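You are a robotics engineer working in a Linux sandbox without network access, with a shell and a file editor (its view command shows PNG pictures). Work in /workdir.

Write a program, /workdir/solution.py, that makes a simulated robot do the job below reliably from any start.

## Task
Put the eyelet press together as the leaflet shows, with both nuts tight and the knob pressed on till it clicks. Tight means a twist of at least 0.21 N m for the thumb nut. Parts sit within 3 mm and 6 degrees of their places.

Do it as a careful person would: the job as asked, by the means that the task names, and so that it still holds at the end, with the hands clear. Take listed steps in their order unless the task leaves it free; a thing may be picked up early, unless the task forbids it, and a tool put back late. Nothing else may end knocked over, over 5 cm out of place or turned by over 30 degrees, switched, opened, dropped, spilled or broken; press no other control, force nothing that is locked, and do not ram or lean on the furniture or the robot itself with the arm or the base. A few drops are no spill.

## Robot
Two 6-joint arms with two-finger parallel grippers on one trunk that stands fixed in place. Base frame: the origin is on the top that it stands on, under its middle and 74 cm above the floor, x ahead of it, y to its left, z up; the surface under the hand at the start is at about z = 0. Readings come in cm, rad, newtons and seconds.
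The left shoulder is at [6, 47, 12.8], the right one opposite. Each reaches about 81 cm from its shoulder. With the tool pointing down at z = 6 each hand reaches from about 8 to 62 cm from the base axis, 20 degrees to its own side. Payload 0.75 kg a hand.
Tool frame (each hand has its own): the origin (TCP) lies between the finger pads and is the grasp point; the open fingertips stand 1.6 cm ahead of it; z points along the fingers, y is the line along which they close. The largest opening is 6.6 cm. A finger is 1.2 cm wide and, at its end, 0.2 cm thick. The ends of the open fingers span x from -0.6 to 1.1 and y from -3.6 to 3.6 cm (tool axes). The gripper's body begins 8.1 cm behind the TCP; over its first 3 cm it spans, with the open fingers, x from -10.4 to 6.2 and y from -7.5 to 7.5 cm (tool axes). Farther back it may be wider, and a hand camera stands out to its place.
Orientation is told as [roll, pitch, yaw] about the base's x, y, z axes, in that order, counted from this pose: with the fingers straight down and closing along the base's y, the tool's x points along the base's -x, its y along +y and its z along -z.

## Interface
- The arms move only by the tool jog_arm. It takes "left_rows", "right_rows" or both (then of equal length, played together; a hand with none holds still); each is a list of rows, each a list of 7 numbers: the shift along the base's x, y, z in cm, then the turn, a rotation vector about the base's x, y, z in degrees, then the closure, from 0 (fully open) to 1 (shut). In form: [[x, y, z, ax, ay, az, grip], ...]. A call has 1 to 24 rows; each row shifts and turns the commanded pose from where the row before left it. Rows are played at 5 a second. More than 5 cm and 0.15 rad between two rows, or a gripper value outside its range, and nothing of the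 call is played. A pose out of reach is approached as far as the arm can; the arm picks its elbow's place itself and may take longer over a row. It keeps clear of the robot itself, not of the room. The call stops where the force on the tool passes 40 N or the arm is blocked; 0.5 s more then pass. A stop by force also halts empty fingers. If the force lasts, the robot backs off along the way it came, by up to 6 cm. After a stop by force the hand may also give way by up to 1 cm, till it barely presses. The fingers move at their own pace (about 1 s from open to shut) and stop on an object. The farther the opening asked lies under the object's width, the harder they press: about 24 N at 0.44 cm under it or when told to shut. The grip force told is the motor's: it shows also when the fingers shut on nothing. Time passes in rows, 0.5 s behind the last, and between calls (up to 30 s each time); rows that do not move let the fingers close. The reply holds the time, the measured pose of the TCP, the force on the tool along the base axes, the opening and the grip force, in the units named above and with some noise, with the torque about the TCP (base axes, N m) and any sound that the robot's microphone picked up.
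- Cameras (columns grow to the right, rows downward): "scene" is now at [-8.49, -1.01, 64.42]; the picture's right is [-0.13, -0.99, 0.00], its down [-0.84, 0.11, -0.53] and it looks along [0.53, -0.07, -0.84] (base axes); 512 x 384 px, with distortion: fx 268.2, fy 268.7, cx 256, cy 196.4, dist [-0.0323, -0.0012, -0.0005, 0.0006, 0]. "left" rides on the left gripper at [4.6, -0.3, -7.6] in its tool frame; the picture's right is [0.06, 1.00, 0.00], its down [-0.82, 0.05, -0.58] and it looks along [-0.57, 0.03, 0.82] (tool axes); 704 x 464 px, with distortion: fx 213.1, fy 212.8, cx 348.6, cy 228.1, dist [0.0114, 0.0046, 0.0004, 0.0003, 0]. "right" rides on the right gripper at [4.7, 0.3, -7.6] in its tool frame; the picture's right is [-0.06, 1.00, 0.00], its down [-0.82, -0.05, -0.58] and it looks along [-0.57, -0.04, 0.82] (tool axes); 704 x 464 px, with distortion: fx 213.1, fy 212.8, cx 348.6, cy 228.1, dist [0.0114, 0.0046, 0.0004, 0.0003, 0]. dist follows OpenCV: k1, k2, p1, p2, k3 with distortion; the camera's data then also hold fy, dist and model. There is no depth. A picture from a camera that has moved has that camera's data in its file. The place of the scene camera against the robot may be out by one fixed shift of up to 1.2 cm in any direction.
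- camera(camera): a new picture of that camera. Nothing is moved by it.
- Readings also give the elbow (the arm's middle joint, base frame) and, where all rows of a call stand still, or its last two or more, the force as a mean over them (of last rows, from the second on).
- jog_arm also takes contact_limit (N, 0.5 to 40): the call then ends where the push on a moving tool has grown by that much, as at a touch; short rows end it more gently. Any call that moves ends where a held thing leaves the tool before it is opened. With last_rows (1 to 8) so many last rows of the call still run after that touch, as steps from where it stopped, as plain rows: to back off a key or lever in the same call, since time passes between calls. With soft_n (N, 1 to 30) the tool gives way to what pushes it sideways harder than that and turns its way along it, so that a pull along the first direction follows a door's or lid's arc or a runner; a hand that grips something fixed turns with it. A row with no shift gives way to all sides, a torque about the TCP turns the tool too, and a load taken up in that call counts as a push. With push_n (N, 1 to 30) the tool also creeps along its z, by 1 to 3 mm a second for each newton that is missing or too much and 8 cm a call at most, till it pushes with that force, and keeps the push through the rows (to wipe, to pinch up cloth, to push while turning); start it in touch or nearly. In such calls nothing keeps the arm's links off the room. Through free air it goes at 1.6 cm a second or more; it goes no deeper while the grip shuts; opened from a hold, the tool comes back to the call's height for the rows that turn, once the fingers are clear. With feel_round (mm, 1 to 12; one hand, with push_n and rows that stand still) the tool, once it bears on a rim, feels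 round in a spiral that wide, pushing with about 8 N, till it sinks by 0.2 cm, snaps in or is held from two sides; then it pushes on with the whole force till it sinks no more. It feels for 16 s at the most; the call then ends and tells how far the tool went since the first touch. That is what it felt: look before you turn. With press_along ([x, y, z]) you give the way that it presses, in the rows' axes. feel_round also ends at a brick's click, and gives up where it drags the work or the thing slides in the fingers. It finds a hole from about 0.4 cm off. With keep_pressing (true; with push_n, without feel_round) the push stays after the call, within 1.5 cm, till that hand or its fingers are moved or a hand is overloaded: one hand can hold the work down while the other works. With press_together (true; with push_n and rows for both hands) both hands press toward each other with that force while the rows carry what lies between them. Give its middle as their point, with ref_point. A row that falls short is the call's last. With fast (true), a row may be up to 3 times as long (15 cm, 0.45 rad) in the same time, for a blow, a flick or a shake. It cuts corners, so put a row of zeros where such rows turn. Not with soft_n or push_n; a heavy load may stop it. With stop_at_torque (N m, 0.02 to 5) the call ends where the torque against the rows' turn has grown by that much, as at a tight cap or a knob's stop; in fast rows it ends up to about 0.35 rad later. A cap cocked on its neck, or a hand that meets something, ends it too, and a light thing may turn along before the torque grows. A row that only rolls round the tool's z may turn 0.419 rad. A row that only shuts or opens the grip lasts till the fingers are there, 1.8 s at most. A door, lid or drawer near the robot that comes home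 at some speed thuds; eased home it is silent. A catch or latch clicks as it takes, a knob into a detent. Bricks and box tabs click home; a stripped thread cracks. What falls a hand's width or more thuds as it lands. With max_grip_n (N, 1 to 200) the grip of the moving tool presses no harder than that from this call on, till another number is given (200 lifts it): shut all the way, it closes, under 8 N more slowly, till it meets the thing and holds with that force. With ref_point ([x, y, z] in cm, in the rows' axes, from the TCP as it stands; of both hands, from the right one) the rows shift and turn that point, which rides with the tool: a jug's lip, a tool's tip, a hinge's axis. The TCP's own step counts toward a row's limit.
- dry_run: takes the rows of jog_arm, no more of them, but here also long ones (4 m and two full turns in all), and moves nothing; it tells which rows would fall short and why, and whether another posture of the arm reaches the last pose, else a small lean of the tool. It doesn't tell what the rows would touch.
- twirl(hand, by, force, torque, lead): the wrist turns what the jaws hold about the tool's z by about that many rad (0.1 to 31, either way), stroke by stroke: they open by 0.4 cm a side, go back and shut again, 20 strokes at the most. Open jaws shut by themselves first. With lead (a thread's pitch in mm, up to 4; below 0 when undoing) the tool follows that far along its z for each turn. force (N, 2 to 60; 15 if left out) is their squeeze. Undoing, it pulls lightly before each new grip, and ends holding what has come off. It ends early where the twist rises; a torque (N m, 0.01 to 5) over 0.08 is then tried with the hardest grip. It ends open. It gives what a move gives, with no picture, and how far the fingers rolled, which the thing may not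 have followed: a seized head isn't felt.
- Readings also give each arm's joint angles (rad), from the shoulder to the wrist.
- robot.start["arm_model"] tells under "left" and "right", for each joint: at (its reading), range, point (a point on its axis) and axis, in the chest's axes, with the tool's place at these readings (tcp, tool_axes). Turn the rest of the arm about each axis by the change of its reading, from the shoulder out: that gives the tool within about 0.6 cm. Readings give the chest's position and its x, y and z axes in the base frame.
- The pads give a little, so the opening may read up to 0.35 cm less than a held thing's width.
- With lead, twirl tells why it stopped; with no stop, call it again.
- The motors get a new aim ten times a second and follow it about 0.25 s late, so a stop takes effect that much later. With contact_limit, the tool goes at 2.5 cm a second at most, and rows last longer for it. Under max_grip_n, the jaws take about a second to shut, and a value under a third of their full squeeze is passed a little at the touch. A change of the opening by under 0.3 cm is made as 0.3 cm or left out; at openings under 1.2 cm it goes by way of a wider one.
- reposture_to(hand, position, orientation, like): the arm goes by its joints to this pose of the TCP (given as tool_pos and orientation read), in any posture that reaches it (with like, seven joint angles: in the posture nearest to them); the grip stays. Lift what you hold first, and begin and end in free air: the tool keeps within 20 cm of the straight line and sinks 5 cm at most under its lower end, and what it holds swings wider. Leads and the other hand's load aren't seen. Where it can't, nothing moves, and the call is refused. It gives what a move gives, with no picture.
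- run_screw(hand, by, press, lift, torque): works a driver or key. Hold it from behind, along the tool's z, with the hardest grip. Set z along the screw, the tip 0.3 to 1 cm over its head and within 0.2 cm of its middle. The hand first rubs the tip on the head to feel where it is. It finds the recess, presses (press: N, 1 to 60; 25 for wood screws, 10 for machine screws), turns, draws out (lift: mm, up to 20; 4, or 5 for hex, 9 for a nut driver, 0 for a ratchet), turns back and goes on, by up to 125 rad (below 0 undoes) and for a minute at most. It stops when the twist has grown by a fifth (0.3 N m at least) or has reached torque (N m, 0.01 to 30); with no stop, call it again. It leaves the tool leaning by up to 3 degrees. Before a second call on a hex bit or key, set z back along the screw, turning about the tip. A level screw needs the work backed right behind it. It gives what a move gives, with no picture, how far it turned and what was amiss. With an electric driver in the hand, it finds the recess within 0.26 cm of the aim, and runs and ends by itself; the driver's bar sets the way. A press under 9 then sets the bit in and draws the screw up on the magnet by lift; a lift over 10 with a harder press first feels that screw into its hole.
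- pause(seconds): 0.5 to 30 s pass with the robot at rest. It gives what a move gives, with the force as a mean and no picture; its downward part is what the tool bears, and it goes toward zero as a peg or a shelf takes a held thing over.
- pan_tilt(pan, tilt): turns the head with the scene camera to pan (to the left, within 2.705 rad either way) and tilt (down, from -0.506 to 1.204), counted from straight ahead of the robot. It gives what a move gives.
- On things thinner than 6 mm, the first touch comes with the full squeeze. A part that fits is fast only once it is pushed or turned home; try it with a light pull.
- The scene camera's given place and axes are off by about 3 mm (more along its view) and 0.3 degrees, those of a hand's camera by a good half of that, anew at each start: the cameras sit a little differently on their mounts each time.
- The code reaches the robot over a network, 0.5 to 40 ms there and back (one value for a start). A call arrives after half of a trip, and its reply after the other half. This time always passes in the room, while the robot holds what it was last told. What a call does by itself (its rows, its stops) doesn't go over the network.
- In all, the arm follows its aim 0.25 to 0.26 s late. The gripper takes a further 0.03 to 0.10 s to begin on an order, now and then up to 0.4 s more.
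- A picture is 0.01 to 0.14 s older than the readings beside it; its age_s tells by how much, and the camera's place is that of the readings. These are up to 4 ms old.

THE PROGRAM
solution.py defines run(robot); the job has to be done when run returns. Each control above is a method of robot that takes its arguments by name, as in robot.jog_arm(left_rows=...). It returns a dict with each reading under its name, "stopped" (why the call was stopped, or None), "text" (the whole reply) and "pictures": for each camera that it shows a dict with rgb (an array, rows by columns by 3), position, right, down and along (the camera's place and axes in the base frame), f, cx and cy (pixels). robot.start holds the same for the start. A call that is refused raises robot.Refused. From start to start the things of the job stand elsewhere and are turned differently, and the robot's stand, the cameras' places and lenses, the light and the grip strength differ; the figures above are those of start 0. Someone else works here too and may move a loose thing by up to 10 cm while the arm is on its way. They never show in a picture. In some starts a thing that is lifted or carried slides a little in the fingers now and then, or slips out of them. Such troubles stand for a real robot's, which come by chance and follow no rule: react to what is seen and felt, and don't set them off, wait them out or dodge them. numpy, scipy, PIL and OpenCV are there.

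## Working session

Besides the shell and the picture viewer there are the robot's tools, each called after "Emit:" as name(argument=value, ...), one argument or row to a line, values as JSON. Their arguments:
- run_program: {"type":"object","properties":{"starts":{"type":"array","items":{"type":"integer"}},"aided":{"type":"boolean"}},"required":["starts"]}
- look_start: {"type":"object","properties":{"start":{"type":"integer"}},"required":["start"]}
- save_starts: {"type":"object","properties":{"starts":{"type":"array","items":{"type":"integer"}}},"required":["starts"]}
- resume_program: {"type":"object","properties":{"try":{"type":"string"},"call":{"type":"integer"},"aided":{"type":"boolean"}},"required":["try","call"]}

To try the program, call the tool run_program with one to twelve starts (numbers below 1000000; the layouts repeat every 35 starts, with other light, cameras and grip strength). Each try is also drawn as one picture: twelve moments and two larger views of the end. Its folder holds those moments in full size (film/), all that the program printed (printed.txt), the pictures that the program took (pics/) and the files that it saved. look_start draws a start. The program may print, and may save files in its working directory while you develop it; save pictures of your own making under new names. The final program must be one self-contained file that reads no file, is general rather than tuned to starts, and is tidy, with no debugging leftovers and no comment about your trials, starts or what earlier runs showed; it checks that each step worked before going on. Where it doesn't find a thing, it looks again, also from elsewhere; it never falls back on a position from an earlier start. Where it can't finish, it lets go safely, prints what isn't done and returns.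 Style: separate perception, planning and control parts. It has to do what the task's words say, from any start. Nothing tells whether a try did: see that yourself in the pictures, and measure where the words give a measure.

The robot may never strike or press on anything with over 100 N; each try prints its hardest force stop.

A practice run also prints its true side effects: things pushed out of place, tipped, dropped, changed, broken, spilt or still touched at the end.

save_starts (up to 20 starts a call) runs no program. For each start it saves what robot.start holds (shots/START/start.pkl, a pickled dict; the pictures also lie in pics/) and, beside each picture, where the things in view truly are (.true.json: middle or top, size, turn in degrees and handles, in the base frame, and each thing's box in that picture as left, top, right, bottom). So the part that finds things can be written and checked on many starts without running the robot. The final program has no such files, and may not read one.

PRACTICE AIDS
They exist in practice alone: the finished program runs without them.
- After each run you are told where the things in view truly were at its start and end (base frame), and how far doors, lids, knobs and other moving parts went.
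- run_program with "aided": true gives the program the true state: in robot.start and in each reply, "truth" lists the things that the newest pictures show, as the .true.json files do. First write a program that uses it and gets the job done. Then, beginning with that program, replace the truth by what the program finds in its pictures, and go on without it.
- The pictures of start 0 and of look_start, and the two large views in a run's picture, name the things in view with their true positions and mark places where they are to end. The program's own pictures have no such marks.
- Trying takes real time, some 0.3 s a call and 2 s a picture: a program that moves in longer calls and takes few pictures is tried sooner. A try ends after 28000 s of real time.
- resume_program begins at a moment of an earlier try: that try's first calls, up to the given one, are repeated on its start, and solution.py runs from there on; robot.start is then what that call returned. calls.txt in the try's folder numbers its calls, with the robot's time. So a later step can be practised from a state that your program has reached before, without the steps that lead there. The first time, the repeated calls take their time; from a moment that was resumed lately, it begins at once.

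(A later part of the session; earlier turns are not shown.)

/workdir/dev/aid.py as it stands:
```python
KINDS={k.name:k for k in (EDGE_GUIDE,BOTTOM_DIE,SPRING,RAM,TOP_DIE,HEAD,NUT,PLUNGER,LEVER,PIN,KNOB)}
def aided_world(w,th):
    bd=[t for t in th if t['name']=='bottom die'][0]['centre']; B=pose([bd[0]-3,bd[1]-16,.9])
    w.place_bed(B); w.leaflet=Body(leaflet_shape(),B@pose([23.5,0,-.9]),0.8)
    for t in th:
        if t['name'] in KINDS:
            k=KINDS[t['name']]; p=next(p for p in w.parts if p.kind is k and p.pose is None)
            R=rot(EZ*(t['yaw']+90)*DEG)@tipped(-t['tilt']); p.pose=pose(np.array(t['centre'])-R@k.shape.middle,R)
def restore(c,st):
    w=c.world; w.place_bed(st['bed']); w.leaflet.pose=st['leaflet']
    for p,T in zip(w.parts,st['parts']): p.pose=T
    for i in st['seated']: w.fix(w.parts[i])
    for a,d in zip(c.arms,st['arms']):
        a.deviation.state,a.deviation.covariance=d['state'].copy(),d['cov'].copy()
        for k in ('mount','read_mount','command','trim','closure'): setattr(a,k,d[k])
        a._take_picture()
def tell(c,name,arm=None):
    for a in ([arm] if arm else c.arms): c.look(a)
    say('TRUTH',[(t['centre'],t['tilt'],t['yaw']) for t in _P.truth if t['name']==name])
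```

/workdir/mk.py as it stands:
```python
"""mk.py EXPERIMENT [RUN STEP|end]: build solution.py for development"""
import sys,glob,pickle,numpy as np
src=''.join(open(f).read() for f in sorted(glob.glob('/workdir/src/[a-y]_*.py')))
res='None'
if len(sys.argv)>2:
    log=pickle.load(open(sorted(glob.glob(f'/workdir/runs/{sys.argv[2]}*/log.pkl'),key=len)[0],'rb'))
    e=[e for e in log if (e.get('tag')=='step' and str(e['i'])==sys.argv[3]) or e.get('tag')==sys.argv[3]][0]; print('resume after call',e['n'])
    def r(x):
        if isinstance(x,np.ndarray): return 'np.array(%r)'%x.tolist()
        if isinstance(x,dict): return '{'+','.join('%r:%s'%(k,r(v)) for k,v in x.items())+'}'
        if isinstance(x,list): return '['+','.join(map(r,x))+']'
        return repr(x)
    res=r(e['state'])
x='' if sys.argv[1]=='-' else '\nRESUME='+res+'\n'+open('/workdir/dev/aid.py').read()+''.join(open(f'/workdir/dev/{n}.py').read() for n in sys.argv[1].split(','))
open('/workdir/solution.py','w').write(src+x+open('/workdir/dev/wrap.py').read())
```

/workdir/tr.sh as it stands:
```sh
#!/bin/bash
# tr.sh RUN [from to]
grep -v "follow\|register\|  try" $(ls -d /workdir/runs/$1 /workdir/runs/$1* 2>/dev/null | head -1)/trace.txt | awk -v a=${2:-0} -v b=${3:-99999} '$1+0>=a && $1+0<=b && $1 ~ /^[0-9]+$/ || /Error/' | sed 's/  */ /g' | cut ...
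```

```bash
sub('src/a_geom.py','import itertools','import contextlib\nimport itertools')
E
cat > src/h_task.py <<'E'


# ======================================================================================
# The job.
# ======================================================================================

class Cell:
    """Both arms among the things: looking and getting about."""

    def __init__(self, robot):
        self.robot, self.world = robot, World()
        self.arms = [Arm(robot, "left"), Arm(robot, "right")]

    def other(self, arm):
        return self.arms[arm is self.arms[0]]

    def standing(self, *ignored):
        """Everything that stays where it is."""
        bodies = [TABLE, MAST, *(arm.bodies[-1] for arm in self.arms), self.world.surroundings,
                  *self.world.things]
        return [body for body in bodies if body not in (None, *ignored)]

    def allows(self, arm, tool, *ignored):
        """Whether a hand can take a tool pose without bearing on anything."""
        room = Obstacles(self.standing(*ignored)).room_for_arm(arm.linkage, tool, arm.opening)
        return room.min() > -0.3 and arm.linkage.strain(tool) < np.inf

    def go(self, arm, goal):
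        """Go to a tool pose if there is a clear way to it."""
        obstacles = Obstacles(self.standing(arm.held) + self.other(arm).bodies[:-1])
        router = Router(arm.linkage, obstacles, arm.opening, arm.load)
        path = router.room(goal) > -0.4 and router.route(arm.pose, goal)
        if path:
            arm.trim = np.zeros(6)
            arm.follow(path)
        return bool(path)

    def park(self, arm):
        goal = pose([20, 50 * arm.side, 24], tipped(-45 * arm.side, EZ) @ POINTING_DOWN)
        if not arm.held and norm(gap(arm.pose, goal)) > 2:
            self.go(arm, goal)

    def park_both(self):
        for arm in 2 * self.arms:
            self.park(arm)

    def travel(self, arm, goal, *later):
        """Go to a tool pose; the other arm makes room for it and for any later poses."""
        other = self.other(arm)
        swept = [body for tool in (goal, *later) for body in arm.linkage.bodies(tool, arm.opening)]
        if Obstacles(other.bodies[:-1]).room(swept).min() < 0.7:
            self.park(other)
        if not self.go(arm, goal):
            self.park(other)
            if not self.go(arm, goal):
                raise Mishap(f"no clear way for the {arm.name} arm")

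    def look(self, arm):
        """A picture from a hand, placed exactly against the bed."""
        view, doubt = arm.view(self.other(arm).bodies), arm.deviation.doubt(arm.q)
        fit = self.world.register(view, doubt)
        if fit.agreement < 0.5:
            near, view.pose = fit.agreement, arm.pose
            fit = self.world.register(view, doubt + spread((1, 1, 0.2), (0.5, 0.5, 1)))
            if fit.agreement < max(near + 0.1, 0.5):
                view.pose = arm.pose
                return view
            for each in self.arms:
                each.deviation.allow_slide(0.5)
        arm.deviation.learn(arm.q, view.pose, fit.information)
        arm.carry_along()
        return view

    def both_look(self):
        return [self.look(arm) for arm in self.arms]

    def watch(self, arm, part, *later, afresh=False):
        """Bring a free hand's camera to where it adds most to the other's view of a part's leading end."""
        worker, target = self.other(arm), part.pose[:3, 3]
        swept = [body for tool in (worker.pose, *later)
                 for body in worker.linkage.bodies(tool, worker.opening + 1)]
        points = part.skeleton[part.shape.skeleton[:, 2] < 3]
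        theirs, ours = (unit(target - (each.pose @ each.mount)[:3, 3]) for each in (worker, arm))
        blinds, scenery = worker.bodies, [body for body in self.world.things if body is not part]

        def merit(tool):
            view = arm.view_from(tool, blinds)
            sight = unit(target - view.eye)
            if afresh and angle_between(sight, ours) < 25 * DEG:
                return 0
            return (view.shows(points, scenery).mean() / math.sqrt(norm(target - view.eye))
                    * norm(np.cross(sight, theirs)) * norm(sight[:2]))

        arm.set_opening(FULL_OPENING)
        options = vantages(arm, Obstacles(self.standing() + swept), target, merit)
        for tool in itertools.islice(options, 12):
            if norm(gap(arm.pose, tool)) < 0.1 or self.go(arm, tool):
                return


class Surveyor:
    """Finds the bed and the loose parts."""

    SPOTS = [(-10, 20), (-9, 5), (10, 5), (12, 20), (12, 36), (-10, 36), (2, 50)]   # from the bed

    def __init__(self, cell):
        self.cell, self.world, self.arms = cell, cell.world, cell.arms
        self.random = np.random.default_rng(0)

    def overview(self, pan=0.0, tilt=1.05):
        self.cell.park_both()
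        self.cell.robot.pan_tilt(pan=pan, tilt=tilt)
        picture = self.cell.robot.camera(camera="scene")["pictures"]["scene"]
        return View(picture, camera_pose(picture), pose(), self.arms[0].bodies + self.arms[1].bodies)

    def find_bed(self):
        gazes = (0, 1.05), (0.5, 0.95), (-0.5, 0.95), (0, 0.7)
        if not any(self.world.locate_bed(self.overview(*gaze)) for gaze in gazes):
            raise Mishap("the press bed is nowhere to be seen")

    def tour(self, scatter):
        """Views from the head, and from both hands all over the bench."""
        views = [self.overview()]
        self.world.register(views[0], spread(0.8, 0.4))
        for arm in self.arms:
            arm.set_opening(FULL_OPENING)
            for spot in self.SPOTS:
                dx, dy, turn = scatter * self.random.uniform(-1, 1, 3)
                attitude = tipped(6 * turn - 80 * arm.side, EZ) @ tipped(-10) @ POINTING_DOWN
                above = [spot[0] + dx, spot[1] * arm.side + dy, 20.5]
                tool = pose(apply(self.world.bed.pose, above), attitude)
                if self.cell.allows(arm, shifted(tool, -3 * EZ)) and self.cell.go(arm, tool):
                    views.append(self.cell.look(arm))
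            self.cell.park(arm)
        return views

    def survey(self):
        """Find all loose parts, looking again from elsewhere while one is missing."""
        views = []
        for scatter in (1, 7):
            views += self.tour(scatter)
            self.world.fit_leaflet(views, 0.5)
            Inventory(self.world, views, self.cell.standing(TABLE, *self.world.loose)).place_parts()
            if all(part.pose is not None for part in self.world.parts):
                return


class Handler:
    """Takes up loose parts and sets them down."""

    def __init__(self, cell):
        self.cell, self.world, self.arms = cell, cell.world, cell.arms

    def hands(self, part):
        obstacles = Obstacles(self.cell.standing(part))
        return [(arm.linkage, obstacles) for arm in self.arms]

    def stops(self, part, rests, grasps=None):
        hands = self.hands(part)
        return [Station(part.kind, at, hands, grasps)
                for at in free_places(part.kind, rests, self.world.bed, hands[0][1])]

    def plan(self, step, part):
        """The next move: to the seat, or else to a stop where the part can be taken anew."""
        kind, hands = part.kind, self.hands(part)
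        sources = [Station(kind, at, hands) for at in (part.pose, levelled(part, kind.rests[:2], 20))]
        seat = Seat(step, self.world.seat(step), hands)
        for regrasps in range(3):
            move = first_move(sources, self.stops(part, kind.rests[:regrasps]), seat, regrasps)
            if move:
                return move
        raise Mishap(f"no way to take the {kind.name} to its place")

    def sight(self, arm, part, shift):
        """Look at a loose part from near by; returns the motion from where it was thought to be."""
        expected, tilt = part.pose, part.tilt_doubt
        near = guess(part, expected, (shift, shift, 0.05 + 0.04 * tilt), (tilt, tilt, 3))
        upset = guess(part, expected, (0.7, 0.7, 0.15), 8)
        likeness = self.world.refit(part, [self.cell.look(arm)], near, upset)
        if likeness < part.likeness_needed:
            part.pose = expected
            raise Mishap(f"the {part.kind.name} is not where it was")
        part.pose = part.nearest_twin(part.pose, expected)
        return part.pose @ inv(expected)

    def grip(self, arm, part, move):
        """Take hold of a part; False where it lies otherwise than the move was planned for."""
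        arm.set_opening(move.grasp.wide)
        self.cell.travel(arm, backed(move.take, LOOK_FROM), move.take)
        take = self.sight(arm, part, 0.4) @ move.take
        if not all(self.cell.allows(arm, backed(take, way), part) for way in (0, 3)):
            return False
        arm.glide(backed(take, 3.0))
        if norm(gap(take, self.sight(arm, part, 0.15) @ take)[:3]) > 0.4:
            return False
        arm.aim(backed(take, 2.3), take[:3, 2], PAD, 0.15)
        if arm.slide(take, take[:3, 2], 1.3) > 0.35:
            arm.withdraw(-3 * take[:3, 2])
            raise Mishap(f"the fingers did not get round the {part.kind.name}")
        arm.set_opening(0)
        if abs(arm.opening + 0.15 - move.grasp.width) > 0.4:
            raise Mishap(f"the fingers missed the {part.kind.name}")
        part.pose = squared_up(part, arm.pose, move.grasp)
        arm.note_hold(part)
        return True

    def lift(self, arm, direction):
        """Draw the held part straight out of whatever it lies on or in."""
        part = arm.held
        obstacles = Obstacles(self.cell.standing(part))

        def clear(way):
            lifted = Body(part.shape, shifted(part.pose, (way - 0.8) * direction))
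            return obstacles.room([lifted]).min() > -0.1

        arm.withdraw(next(filter(clear, np.arange(LIFT, 15, 0.5)), LIFT) * direction)

    def measure_hold(self, arm):
        part, pads = arm.held, arm.pose @ pose(EZ)
        views = self.cell.both_look()
        as_taken = spread_in(pads, part.pose, (0.1, 0.07, 0.1), (0.2, part.tilt_doubt, 0.2))
        slid = spread_in(pads, part.pose, (0.5, 0.08, 0.5), (0.7, 8, 0.7))
        if self.world.refit(part, views, (part.pose, as_taken), (part.pose, slid)) < 0.45:
            arm.carry_along()
            raise Mishap(f"the {part.kind.name} has moved in the fingers")
        arm.note_hold(part)
        return views

    def line_up(self, arm, at):
        """Bring the held part to a pose nearby, by sight."""
        for _ in range(3):
            views = self.measure_hold(arm)
            ready = arm.holding_at(at)
            if not self.cell.allows(arm, ready, arm.held):
                raise Mishap(f"the {arm.held.kind.name} is held awkwardly")
            turn = norm(gap(arm.pose, ready)[3:])
            if turn > 6 * DEG:
                self.cell.travel(arm, ready)
            else:
                arm.glide(ready)
            if turn < 3 * DEG:
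                break
        return views

    def let_go(self, arm):
        """Open a little, and draw back till the fingers can open and shut freely."""
        arm.note_hold(None)
        arm.set_opening(arm.opening + 0.85)
        obstacles = Obstacles(self.cell.standing())

        def clear(way):
            tool = backed(arm.pose, way)
            return obstacles.room([f for gape in (0, 2, 4) for f in fingers_at(tool, gape)]).min() > 0.3

        arm.withdraw(-next(filter(clear, (3, 4, 5, 6)), 4) * arm.pose[:3, 2])

    def set_down(self, arm, stop, tool):
        part = arm.held
        self.cell.travel(arm, shifted(tool, LIFT * EZ), tool)
        self.cell.watch(self.cell.other(arm), part, tool)
        self.line_up(arm, shifted(stop.pose, 1.2 * EZ))
        arm.aim(arm.holding_at(shifted(stop.pose, 0.5 * EZ)), -EZ, PAD, 0.15)
        arm.slide(arm.holding_at(shifted(stop.pose, -0.15 * EZ)), -EZ, 0.4)
        self.let_go(arm)
        part.tilt_doubt = 0.35
        as_put = guess(part, stop.pose, (0.3, 0.3, 0.05), (0.2, 0.2, 3))
        if self.world.refit(part, self.cell.both_look(), as_put) < 0.65:
            raise Mishap(f"the {part.kind.name} did not stay where it was put")

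    def put_aside(self, arm):
        """Set the held part down wherever that is easiest with the present hold."""
        part, hand = arm.held, self.arms.index(arm)
        grasps = [Grasp(inv(arm.load.pose), arm.opening, 0)]
        for rest in part.kind.rests:
            stop = easiest_stop(self.stops(part, [rest], grasps), hand)
            if stop:
                return self.set_down(arm, stop, stop.tool(hand, 0))
        raise Mishap(f"no place to set the {part.kind.name} down")


class Fitter:
    """Puts held parts in their seats, and turns or presses them home."""

    TIGHT = 0.21        # N m
    LEAD = 0.02         # how far a nut advances for each rad

    def __init__(self, cell, handler):
        self.cell, self.world, self.arms, self.handler = cell, cell.world, cell.arms, handler

    def short(self, step, part):
        """How far short of its seat a part is, along the way in."""
        seat = self.world.seat(step)
        return (part.middle - apply(seat, part.shape.middle)) @ seat[:3, 2]

    def thread(self, arm, step, gate, release):
        """Get the part's leading end through a gate, by gentle tries."""
        part, search = arm.held, HoleSearch(step.seat[:3, 2])
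        for attempt in range(15):
            seat = self.world.seat(step)
            if attempt % 6 == 0:
                self.cell.watch(self.cell.other(arm), part, arm.holding_at(seat), afresh=attempt > 0)
            if attempt % 3 == 0:
                views = self.handler.line_up(arm, seat @ pose((gate + 1.0) * EZ))
                seat = self.world.review_seat(step, views)
                if not self.cell.allows(arm, arm.holding_at(seat @ pose(release * EZ)), part):
                    raise Mishap(f"the {part.kind.name} is held awkwardly")
            axis = seat[:3, 2]
            before, within = (arm.holding_at(shifted(seat, (gate + way) * axis + search.best()))
                              for way in (0.3, -0.4))
            arm.aim(before, -axis, arm.load.pose[:3, 3])
            if arm.slide(within, -axis) < 0.18:
                return
            search.missed_at(gap(seat, part.pose)[:3])
            if step.push:
                arm.work_in(-step.push * axis, 0.5 * step.push, arm.load.pose[:3, 3])
                if self.short(step, part) < gate - 0.3:
                    return
            arm.glide(shifted(arm.pose, 0.6 * axis))
        raise Mishap(f"the {part.kind.name} would not go in")

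    def run_in(self, arm, step, short):
        """Slide a threaded part on till it is a given way short of its seat."""
        seat = self.world.seat(step)
        for attempt in range(4):
            if attempt == 2:
                self.handler.measure_hold(arm)
            left = arm.slide(arm.holding_at(seat @ pose((short - 0.08) * EZ)), -seat[:3, 2])
            if left < 0.26:
                return
            if step.push:
                arm.work_in(-step.push * seat[:3, 2], (0.5 + 0.15 * attempt) * step.push, PAD)
        if not step.push or left > 1.6:
            raise Mishap(f"the {step.kind.name} stuck {left:.1f} cm short")

    def insert(self, arm, step, move):
        seat = move.target
        release = seat.shortfall(*seat.hands[move.hand], move.grasp, move.leave)
        self.cell.travel(arm, shifted(move.leave, (step.gates[0] + HOVER) * seat.axis), move.leave)
        for gate, stop in zip(step.gates, [gate + 0.9 for gate in step.gates[1:]] + [release]):
            self.thread(arm, step, gate, release)
            self.run_in(arm, step, stop)
        if step.kind is KNOB:
            self.press(arm, seat.axis, arm.load.middle, (6, 11, 15, 18, 21))

    def come_down(self, arm, tool, direction, opening):
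        """Bring empty fingers to a pose at the press, along a direction."""
        arm.set_opening(opening)
        self.cell.travel(arm, shifted(tool, -2.5 * direction), tool)
        self.cell.look(arm)
        arm.aim(shifted(tool, -1.3 * direction), direction, PAD, 0.1)
        arm.slide(tool, direction, 0.7)

    def stroke(self, arm, tool, angles, limit):
        """Grip a nut and roll the wrist through some angles, till the twist passes a limit.

        Returns the twists felt, and whether the nut held the hand back.
        """
        tool = arm.rolled(tool, angles[0])
        arm.roll(tool, angles[0], 0.41)
        arm.settle(tool, 0.11)
        arm.set_opening(0)
        if abs(arm.opening - 2.6) > 0.4:
            raise Mishap("the fingers missed the thumb nut")
        twists, held_back = [], False
        for angle in angles[1:]:
            arm.roll(tool, angle, 0.25)
            twists.append(arm.twist)
            held_back = arm.twist > limit or norm(gap(tool, arm.pose)[:2]) > 0.35
            if held_back:
                break
        arm.set_opening(3.9)
        return twists, held_back

    def tighten(self, step, left):
        """Run a nut down, then twist it till the twist, less the friction of running, is enough."""
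        seat = self.world.seat(step)
        arm = min(self.arms, key=lambda each: norm(each.linkage.shoulder - seat[:3, 3]))
        last = arm.rolled(seat @ pose((0.6 + FINGERTIP) * EZ, POINTING_DOWN), 0)
        self.cell.park(self.cell.other(arm))
        self.come_down(arm, backed(last, left), -EZ, 3.9)
        running = []
        for _ in range(14):
            angles = np.linspace(-2.8, 2.8, 5 if left > 0.12 else 15)
            twists, held_back = self.stroke(arm, backed(last, max(left - 0.05, 0)), angles, 0.27)
            left -= self.LEAD * (angles[len(twists)] - angles[0])
            running += twists[:-1]
            if held_back:
                peaks = [max(self.stroke(arm, last, 0.06 * np.arange(8), np.inf)[0]) for _ in range(2)]
                twist = max(peaks) - np.median(running or [0.1])
                print(f"thumb nut twisted to {twist:.2f} N m")
                if twist >= self.TIGHT:
                    arm.settle(last @ pose(rotation=rot(arm.q[5] * EZ)), 0.2)
                    return arm.withdraw(4 * EZ)
        raise Mishap("the thumb nut did not get tight")

    def heard_click(self):
        return any("snap" in sound or "click" in sound for arm in self.arms for sound in arm.sounds)

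    def press(self, arm, axis, point, forces):
        """Press against an axis with growing forces, till a click is heard."""
        start = arm.pose
        for force in forces:
            if not self.heard_click():
                sunk = gap(start, arm.pose)[:3] @ axis
                arm.press(-force * axis, point, shifted(start, sunk * axis))
        arm.relax()

    def push_home(self, step, part, forces):
        """Push on the end of a part with the tips of the shut fingers."""
        seat = self.world.seat(step)
        axis, short = seat[:3, 2], self.short(step, part)
        end = apply(seat, 2 * part.shape.middle)
        tools = [pose(end, tipped(yaw, EZ) @ tipped(lean) @ POINTING_DOWN) @ pose(-PAD)
                 for yaw in range(0, 360, 15) for lean in range(-45, 46, 15)]
        options = [(arm.linkage.strain(shifted(tool, 3 * axis)) + 2 * slant, arm, tool)
                   for arm in self.arms for tool in tools
                   if (slant := angle_between(tool[:3, 2], -axis)) < 62 * DEG]
        for _, arm, tool in sorted(options, key=lambda option: option[0]):
            if all(self.cell.allows(arm, shifted(tool, way * axis), part) for way in (0, short + 3)):
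                self.come_down(arm, shifted(tool, short * axis), -axis, 0)
                arm.slide(tool, -axis)
                self.press(arm, axis, PAD, forces)
                return arm.withdraw(2 * axis - 2 * tool[:3, 2])
        raise Mishap(f"no way to push the {part.kind.name} home")


class Assembler:
    """Does the steps of the leaflet, checking each."""

    ATTEMPTS = 8

    def __init__(self, robot):
        self.cell = Cell(robot)
        self.world, self.arms = self.cell.world, self.cell.arms
        self.surveyor, self.handler = Surveyor(self.cell), Handler(self.cell)
        self.fitter = Fitter(self.cell, self.handler)

    def off_axis(self, step, part):
        """How far a part is from the way into its seat."""
        if part.pose is None:
            return np.inf
        x, y, z = apply(inv(self.world.seat(step)), part.middle) - part.shape.middle
        return norm([x, y, z - np.clip(z, 0, step.gates[0])])

    def way_out(self, step, part):
        return self.world.seat(step)[:3, 2] if self.off_axis(step, part) < 0.7 else EZ

    def inspect(self, step, part, *shorts):
        """Look for a part on its way in, first at the given ways short of its seat.

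        Returns how far short it sits.
        """
        seat, views = self.world.seat(step), self.cell.both_look()
        for tried in (shorts, np.arange(0, step.gates[0], 0.4)):
            guesses = [guess(part, seat @ pose(short * EZ), 0.12, turn)
                       for turn in (0.5, 5) for short in tried]
            likeness = self.world.refit(part, views, *guesses)
            if likeness > 0.85:
                break
        part.pose = part.nearest_twin(part.pose, seat)
        askew = self.off_axis(step, part) > 0.3 or norm(gap(seat, part.pose)[3:]) > 5 * DEG
        if likeness < part.likeness_needed or askew:
            raise Mishap(f"the {part.kind.name} does not sit in its place")
        return self.fitter.short(step, part)

    def bring(self, step, part):
        """Take a loose part to its seat, with stops on the way where it needs another grasp."""
        for _ in range(6):
            move = self.handler.plan(step, part)
            arm = self.arms[move.hand]
            if self.handler.grip(arm, part, move):
                self.handler.lift(arm, self.way_out(step, part))
                if isinstance(move.target, Seat):
                    for each in self.arms:
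                        each.sounds.clear()
                    self.fitter.insert(arm, step, move)
                    return self.handler.let_go(arm)
                self.handler.set_down(arm, move.target, move.leave)
        raise Mishap(f"the {part.kind.name} could not be brought to its place")

    def finish(self, step, part):
        """Turn or press a part home where it needs that, and see that it is there."""
        short = self.inspect(step, part, 0 if self.fitter.heard_click() else step.snug)
        if step.kind is NUT and short < step.snug + 0.4:
            self.fitter.tighten(step, max(short, 0))
            short = self.inspect(step, part, 0)
        elif step.kind is KNOB and not self.fitter.heard_click():
            self.fitter.push_home(step, part, (6, 12, 17, 22, 27, 32))
            short = self.inspect(step, part, 0)
            if not self.fitter.heard_click():
                raise Mishap("the lever knob did not click")
        elif step.push and short > 0.17:
            self.fitter.push_home(step, part, (step.push,))
            short = self.inspect(step, part, 0)
        if short > 0.25:
            raise Mishap(f"the {part.kind.name} sits {short:.1f} cm short of its place")
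        self.world.fix(part)

    def free_hands(self, step):
        """Set down what is held and open the fingers; returns whether a part was set down."""
        for arm in self.arms:
            arm.take_command()
            if arm.closure == 1 and not (arm.held and arm.opening > 0.4):
                self.handler.let_go(arm)
        for arm in self.arms:
            if arm.held:
                self.handler.lift(arm, self.way_out(step, arm.held))
                self.handler.put_aside(arm)
                return True
        return False

    def is_in(self, step, part):
        """Whether a part that was last seen near its seat is on its way in, with little left to do."""
        if self.off_axis(step, part) > 4:
            return False
        part.pose = self.world.seat(step)
        for arm in self.arms:
            self.cell.watch(arm, Body(part.shape, part.pose @ pose(step.gates[-1] * EZ)))
        try:
            short = self.inspect(step, part, step.snug)
        except Mishap:
            return False
        return short < (1.6 if step.push and part.setbacks % 2 else step.snug + 0.25)

    def part_for(self, step):
        return min((part for part in self.world.loose if part.kind is step.kind),
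                   key=lambda part: self.off_axis(step, part))

    def attempt(self, step, afresh):
        part = self.part_for(step)
        if afresh and not self.free_hands(step):
            if self.is_in(step, part):
                return self.finish(step, part)
            self.surveyor.survey()
            part = self.part_for(step)
        if part.pose is None:
            raise Mishap(f"the {part.kind.name} is nowhere to be seen")
        self.bring(step, part)
        self.finish(step, part)

    def do(self, step):
        for attempt in range(self.ATTEMPTS):
            try:
                return self.attempt(step, afresh=attempt > 0)
            except Mishap as mishap:
                print(f"{step.kind.name}: {mishap}")
                self.part_for(step).setbacks += 1
        raise Mishap(f"the {step.kind.name} could not be fitted")

    def begin(self):
        for arm in self.arms:
            arm.take_command()
            arm.set_opening(FULL_OPENING)
            arm.calibrate_camera()
        self.surveyor.find_bed()
        self.surveyor.survey()

    def end(self):
        """Leave the hands empty and clear, and tell what is not done."""
        left = LEAFLET[len(self.world.seated):]
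        if left:
            with contextlib.suppress(Mishap):
                self.free_hands(left[0])
        with contextlib.suppress(Mishap):
            self.cell.park_both()
        print("Not done: " + ", ".join(step.kind.name for step in left) if left
              else "The eyelet press is put together.")


def run(robot):
    assembler = Assembler(robot)
    try:
        assembler.begin()
        for step in LEAFLET:
            assembler.do(step)
    except (Mishap, robot.Refused) as trouble:
        print(f"Giving up: {trouble}")
    assembler.end()
E
python3 - <<'E'
exec(open('dev/ed.py').read())
sub('src/e_world.py','''    def register(self, view, doubt):''','''    def review_seat(self, step, views):
        """The same, after a new look at the host."""
        if host := self.host(step):
            self.refit(host, views, (host.pose, spread(0.03, 0.2)), (host.pose, spread(0.1, 3)))
        return self.seat(step)

    def register(self, view, doubt):''')
sub('dev/wrap.py',"@_patch(Assembler, 'stroke')","@_patch(Fitter, 'stroke')",
'''def _(old, s, part, views, *a, **k):
''','''def _(old, s, part, views, *a, **k):
    if _Q: return old(s, part, views, *a, **k)
''','''_F = []
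''','''_F = []; _Q = []; _S = {}
@_patch(Inventory, '_search')
def _(old, s, part, g): r = old(s, part, g); _S[part] = r[0]; return r
@_patch(Inventory, 'place_parts')
def _(old, s):
    t = _time.time(); _Q.append(1); old(s); _Q.clear(); note('inventory', state=_state(), pics=[m.view.n for m in s.maps])
    say('INVENTORY', len(s.maps), 'views %.0fs' % (_time.time() - t), *['%s:%.0f%s' % (p.kind.name.split()[-1][:3], 100 * _S[p], 'NONE' if p.pose is None else '' if angle_between(p.pose[:3, 2] * np.sign(p.pose[2, 2] if p.kind in (SPRING, RAM, EDGE_GUIDE) else 1), EZ) < .02 else '/%.0f' % (angle_between(p.pose[:3, 2], EZ) / DEG)) for p in s.world.loose])
@_patch(Arm, 'work_in')
def _(old, s, *a): T = s.pose; old(s, *a); say('    work_in', _g(gap(T, s.pose)))
''','''_g(gap(T, part.nearest_twin(part.pose, T)))''','''_g(gap(T, part.nearest_twin(part.pose, T))) if T is not None else "-"''')
span('dev/aid.py','def restore','def tell','''def restore(c,st):
    w=c.world; w.place_bed(st['bed']); w.leaflet.pose=st['leaflet']
    for p,T in zip(w.parts,st['parts']): p.pose=T
    for i in st['seated']: w.fix(w.parts[i])
    for a,d in zip(c.arms,st['arms']):
        a.deviation.state,a.deviation.covariance=d['state'].copy(),d['cov'].copy()
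        for k in ('mount','read_mount','command','trim','closure'): setattr(a,k,d[k])
        a._take_picture()
''')
open('dev/x9.py','w').write('''def run(robot):
    A=Assembler(robot); restore(A.cell,RESUME); A.ATTEMPTS=4
    for st in LEAFLET[len(A.world.seated):]: A.do(st)
    A.end()
''')
sub('dev/t34.py','I=Inventory(w,views,scn); out=[]','I=Inventory(w,views,scn); I.scores={}; I._search=lambda p,g:(r:=Inventory._search(I,p,g),I.scores.__setitem__(p,r[0]))[0]; I.place_parts(); out=[]',"if da>4 else ''))","if da>2.5 else '')+('~' if p.tilt_doubt>1 else ''))")
E
export OMP_NUM_THREADS=1 OPENBLAS_NUM_THREADS=1; python3 dev/t34.py 0 31 1 9 33 & python3 dev/t34.py 1 13 18 2 24; wait
```

```text
9 69s gui:96 bd:108 spr:117 spr:110 bar:105 td:102 hea:107 nut:109 nut:106~ plu:114 lev:108 pin:102 kno:109
1 89s gui:99~ bd:113 spr:116 spr:97 bar:103 td:108 hea:109 nut:113 nut:105 plu:113 lev:112 pin:102 kno:115
13 202s gui:73 bd:102 spr:84 spr:83 bar:91 td:81 hea:79 nut:98 nut:90 plu:86(T5) lev:85 pin:94 kno:86
31 100s gui:96 bd:104 spr:93 spr:86 bar:97 td:99 hea:90 nut:104 nut:73 plu:96 lev:102 pin:90 kno:107
18 77s gui:84 bd:107 spr:111 spr:107 bar:102 td:108 hea:91 nut:103 nut:100~ plu:113~ lev:101 pin:92 kno:110(E0.3)
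33 65s gui:95 bd:105 spr:109 spr:101 bar:101 td:110 hea:97 nut:102~ nut:97~ plu:93 lev:108 pin:113 kno:108
2 57s gui:98~ bd:111 spr:121 spr:113 bar:105 td:106 hea:94 nut:108 nut:107 plu:108 lev:99 pin:90(E0.3) kno:101(E0.4)
24 66s gui:106 bd:108 spr:116 spr:112 bar:103 td:111 hea:107 nut:112 nut:107 plu:103 lev:114 pin:113 kno:113
```

```bash
cd /workdir && python3 mk.py - && python3 -m pyflakes solution.py 2>&1 | head; python3 -c "import ast;ast.parse(open('/workdir/solution.py').read())"
```

```text
python3.13: No module named pyflakes
```

Emit:
run_program(
  starts=[0],
)

```text
start 0: the program ran to its end; ended at 1019 s after 737 calls; force stops 0; side effects: none; picture: runs/032_start0/film.png
truly, at the start (base frame, cm): bottom die middle [27.0, 13.0, 5.2], turned -90.0 degrees; edge guide middle [15.3, 32.3, 1.8], turned -54.0 degrees; return spring middle [21.7, 14.9, 3.2], turned 108.0 degrees; return spring middle [8.5, 18.6, 2.3], turned 45.0 degrees; ram bar middle [41.3, 28.5, 1.7], turned -64.0 degrees; top die middle [30.9, 33.9, 3.2], turned 144.0 degrees; press head middle [27.9, -40.6, 4.0], turned 79.0 degrees; plunger middle [29.8, 28.9, 3.4], turned 144.0 degrees; cam lever middle [36.1, -3.3, 5.5], turned 162.0 degrees; pivot pin middle [28.6, -29.0, 3.1], turned -92.0 degrees; thumb nut middle [15.4, -26.5, 1.7], turned 1.0 degrees; thumb nut middle [7.7, -24.0, 0.8], turned -30.0 degrees; lever knob middle [7.1, -31.8, 1.8], turned 28.0 degrees; packing card middle [52.5, 74.8, 6.4], turned 0.0 degrees; roll of pouch cloth middle [50.4, -75.0, 4.2], turned -180.0 degrees; packing card middle [52.5, 78.4, 6.4], turned 0.0 degrees
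truly, at the end (base frame, cm): bottom die middle [24.0, -3.0, 3.4], turned -97.0 degrees; edge guide middle [27.8, -3.1, 4.0], turned -90.0 degrees; return spring middle [24.0, 3.1, 5.4], turned 78.0 degrees; return spring middle [24.0, -9.3, 5.4], turned 128.0 degrees; ram bar middle [24.0, -3.0, 8.5], turned -90.0 degrees; top die middle [23.9, -2.9, 8.2], turned 97.0 degrees; press head middle [23.9, -3.0, 15.2], turned 90.0 degrees; plunger middle [23.9, -3.0, 13.0], turned -60.0 degrees; cam lever middle [23.9, -3.2, 20.1], turned 90.0 degrees; pivot pin middle [23.2, -3.1, 17.0], turned -90.0 degrees; thumb nut middle [24.0, 3.2, 14.6], turned -78.0 degrees; thumb nut middle [23.9, -9.2, 14.6], turned -76.0 degrees; lever knob middle [23.9, -3.2, 25.3], turned 139.0 degrees; lining middle [7.9, -75.6, 1.5], its own corners [[4.1, -78.6, 0.1], [-0.9, -71.9, 0.1], [4.1, -71.7, 2.8], [16.1, -83.1, 0.1]], 31% lying open; roll of pouch cloth middle [50.4, -75.0, 4.2], turned -180.0 degrees; packing card middle [52.5, 74.8, 6.4], turned 0.0 degrees
thumb nut twisted to 0.26 N m
thumb nut twisted to 0.24 N m
The eyelet press is put together.
```

```bash
cd /workdir && W=200 ./tr.sh 032 | grep "STEP\|INVENT\|MISHAP\|stroke\|END\|work_in" | head -50; W=150 ./tr.sh 032 | sed -n '/STEP 11/,/STEP 12/p'; grep -h twisted runs/031*/printed.txt | awk '{printf $5" "}'
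```

```text
40 INVENTORY 15 views 50s gui:94 die:109 spr:107 spr:100 bar:101 die:107 hea:106 nut:102 nut:95 plu:110 lev:104 pin:99/117 kno:111
40 STEP 0 edge guide real 136
66 STEP 1 bottom die real 214
96 STEP 2 return spring real 283
144 STEP 3 return spring real 391
198 STEP 4 ram bar real 539
238 STEP 5 top die real 632
263 STEP 6 press head real 689
295 STEP 7 thumb nut real 790
352 stroke [0.07 0.03 0.02 0.07] False [0.04 0.03 0.04]
359 stroke [0.05 0.05 0.09 0.1 ] False [ 0.05 0.06 -0.07]
366 stroke [0.02 0.05 0.07 0.05] False [ 0.04 0.06 -0.21]
377 stroke [0.06 0.09 0.08 0.07] False [-0.08 0.07 -0.19]
384 stroke [0.03 0.05 0.05 0.06] False [-0.04 0.01 -0.1 ]
392 stroke [0.07 0.03 0.08 0.05] False [ 0.02 0.07 -0.04]
411 stroke [0.06 0.1 0.05 0.05 0.06 0.06 0.02 0.06 0.07 0.07 0.06 0.2 0.28] True [0.26 0.01 0.1 ]
422 stroke [ 0.31 0.3 0.28 0.23 0.19 0.15 -0.01] False [-0.01 -0.01 -0.14]
433 stroke [0.3 0.32 0.27 0.23 0.15 0.14 0.06] False [ 0.04 0.08 -0.05]
436 STEP 8 thumb nut real 1289
480 stroke [0.03 0.04 0.08 0.08] False [0.05 0.01 0. ]
487 stroke [0.07 0.05 0.07 0.04] False [ 0.01 -0.01 0. ]
494 stroke [0.08 0.06 0.07 0. ] False [ 0.04 0.06 -0.03]
501 stroke [0.04 0.05 0.02 0.06] False [-0.08 0.02 -0.05]
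508 stroke [0.13 0.04 0.06 0.1 ] False [-0.01 -0.11 -0.13]
515 stroke [0.07 0.07 0.1 0.07] False [-0.11 -0.03 -0.1 ]
522 stroke [0.06 0.08 0.07 0.45] True [-0.12 0.18 -0.05]
536 stroke [ 0.31 0.26 0.22 0.17 0.08 0.11 -0.03] False [ 0.02 -0.03 0.04]
546 stroke [0.27 0.2 0.18 0.17 0.1 0.02 0.04] False [ 0.01 -0.05 0.02]
549 STEP 9 plunger real 1609
621 STEP 10 cam lever real 1783
656 STEP 11 pivot pin real 1865
682 work_in [ 0.2 -0.3 0.6 mm -0.3 -0.2 0.5]
698 STEP 12 lever knob real 1977
737 END real 2082 s, in calls 1948 s
656 STEP 11 pivot pin real 1865
656 plan R 0.5 | [ 26.1 -28.6 2.8] lean 40 az -24 q5 -68 | [21. -3. 18.3] lean 10 az -1 q5 -104 Seat 1.2s
657 opening right 2.70 -> 2.74
660 refit pivot pin [ -3.6 -0.5 -0.5 mm -0.1 0.0 0.2] 0.91 at [ 71.3 -259.9 35.7 mm 0.3 -117.0 0.0] [660]
662 refit pivot pin [ -0.0 -0.3 -0.9 mm 0.1 0.1 -0.1] 0.95 at [ 71.3 -260.2 34.8 mm 0.1 -116.9 0.0] [662]
664 aim 20,14,7 0,-12,-5 | -0.1 -0.3 0.4 F -0.6 0.3 0.8
666 slide -3,-17,82 -4,-12,-6 | -0.1 -0.1 0.1 F 0.1 1.2 2.2
667 opening right 0.00 -> 1.48
673 refit pivot pin [ 0.1 0.6 -1.7 mm -0.0 3.8 0.6] 1.02 at [-40.1 0.5 158.3 mm 1.0 -85.9 0.0] [672, 673]
676 refit pivot pin [ -0.1 0.0 -0.8 mm -0.0 0.1 0.0] 0.95 at [-30.3 0.6 160.1 mm 0.6 -89.6 0.0] [675, 676]
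677 refit press head [ -0.0 0.1 -0.1 mm 0.1 0.0 -0.0] 0.98 at [ -0.4 -0.2 112.4 mm -0.1 0.1 -0.2] [675, 676]
678 aim -2,3,-10 | 0.1 -0.0 0.4 F -1.7 -5.6 -2.3
680 slide -10,17,18 1,20,23 | -0.0 0.5 0.2 F -1.7 -6.8 -5.0
682 work_in [ 0.2 -0.3 0.6 mm -0.3 -0.2 0.5]
686 aim 22,35,-3 1,-10,6 2,7,-5 | 0.1 0.0 -0.1 F -1.2 -4.2 -1.6
687 slide -5,6,-6 | 0.1 0.1 0.1 F -0.8 -4.1 -2.4
694 slide -4,5,345 -4,12,263 -4,1,180 -5,3,104 -4,5,40 -2,1,11 -4,1,7 | 0.1 0.1 0.2 F -2.3 -4.8 0.3
695 opening right 2.33 -> 2.38
698 refit pivot pin [ -0.3 -1.0 0.1 mm -0.0 -0.1 -0.1] 1.12 at [ 25.5 -1.0 161.0 mm -0.1 -89.9 0.0] [697, 698]
698 STEP 12 lever knob real 1977
0.58 0.58 0.39 0.38 0.65 0.35 0.42 0.24 0.28 0.40 0.52 0.30 0.55 0.45 0.33 0.36 0.39 0.54 0.59 0.56 0.29 
```

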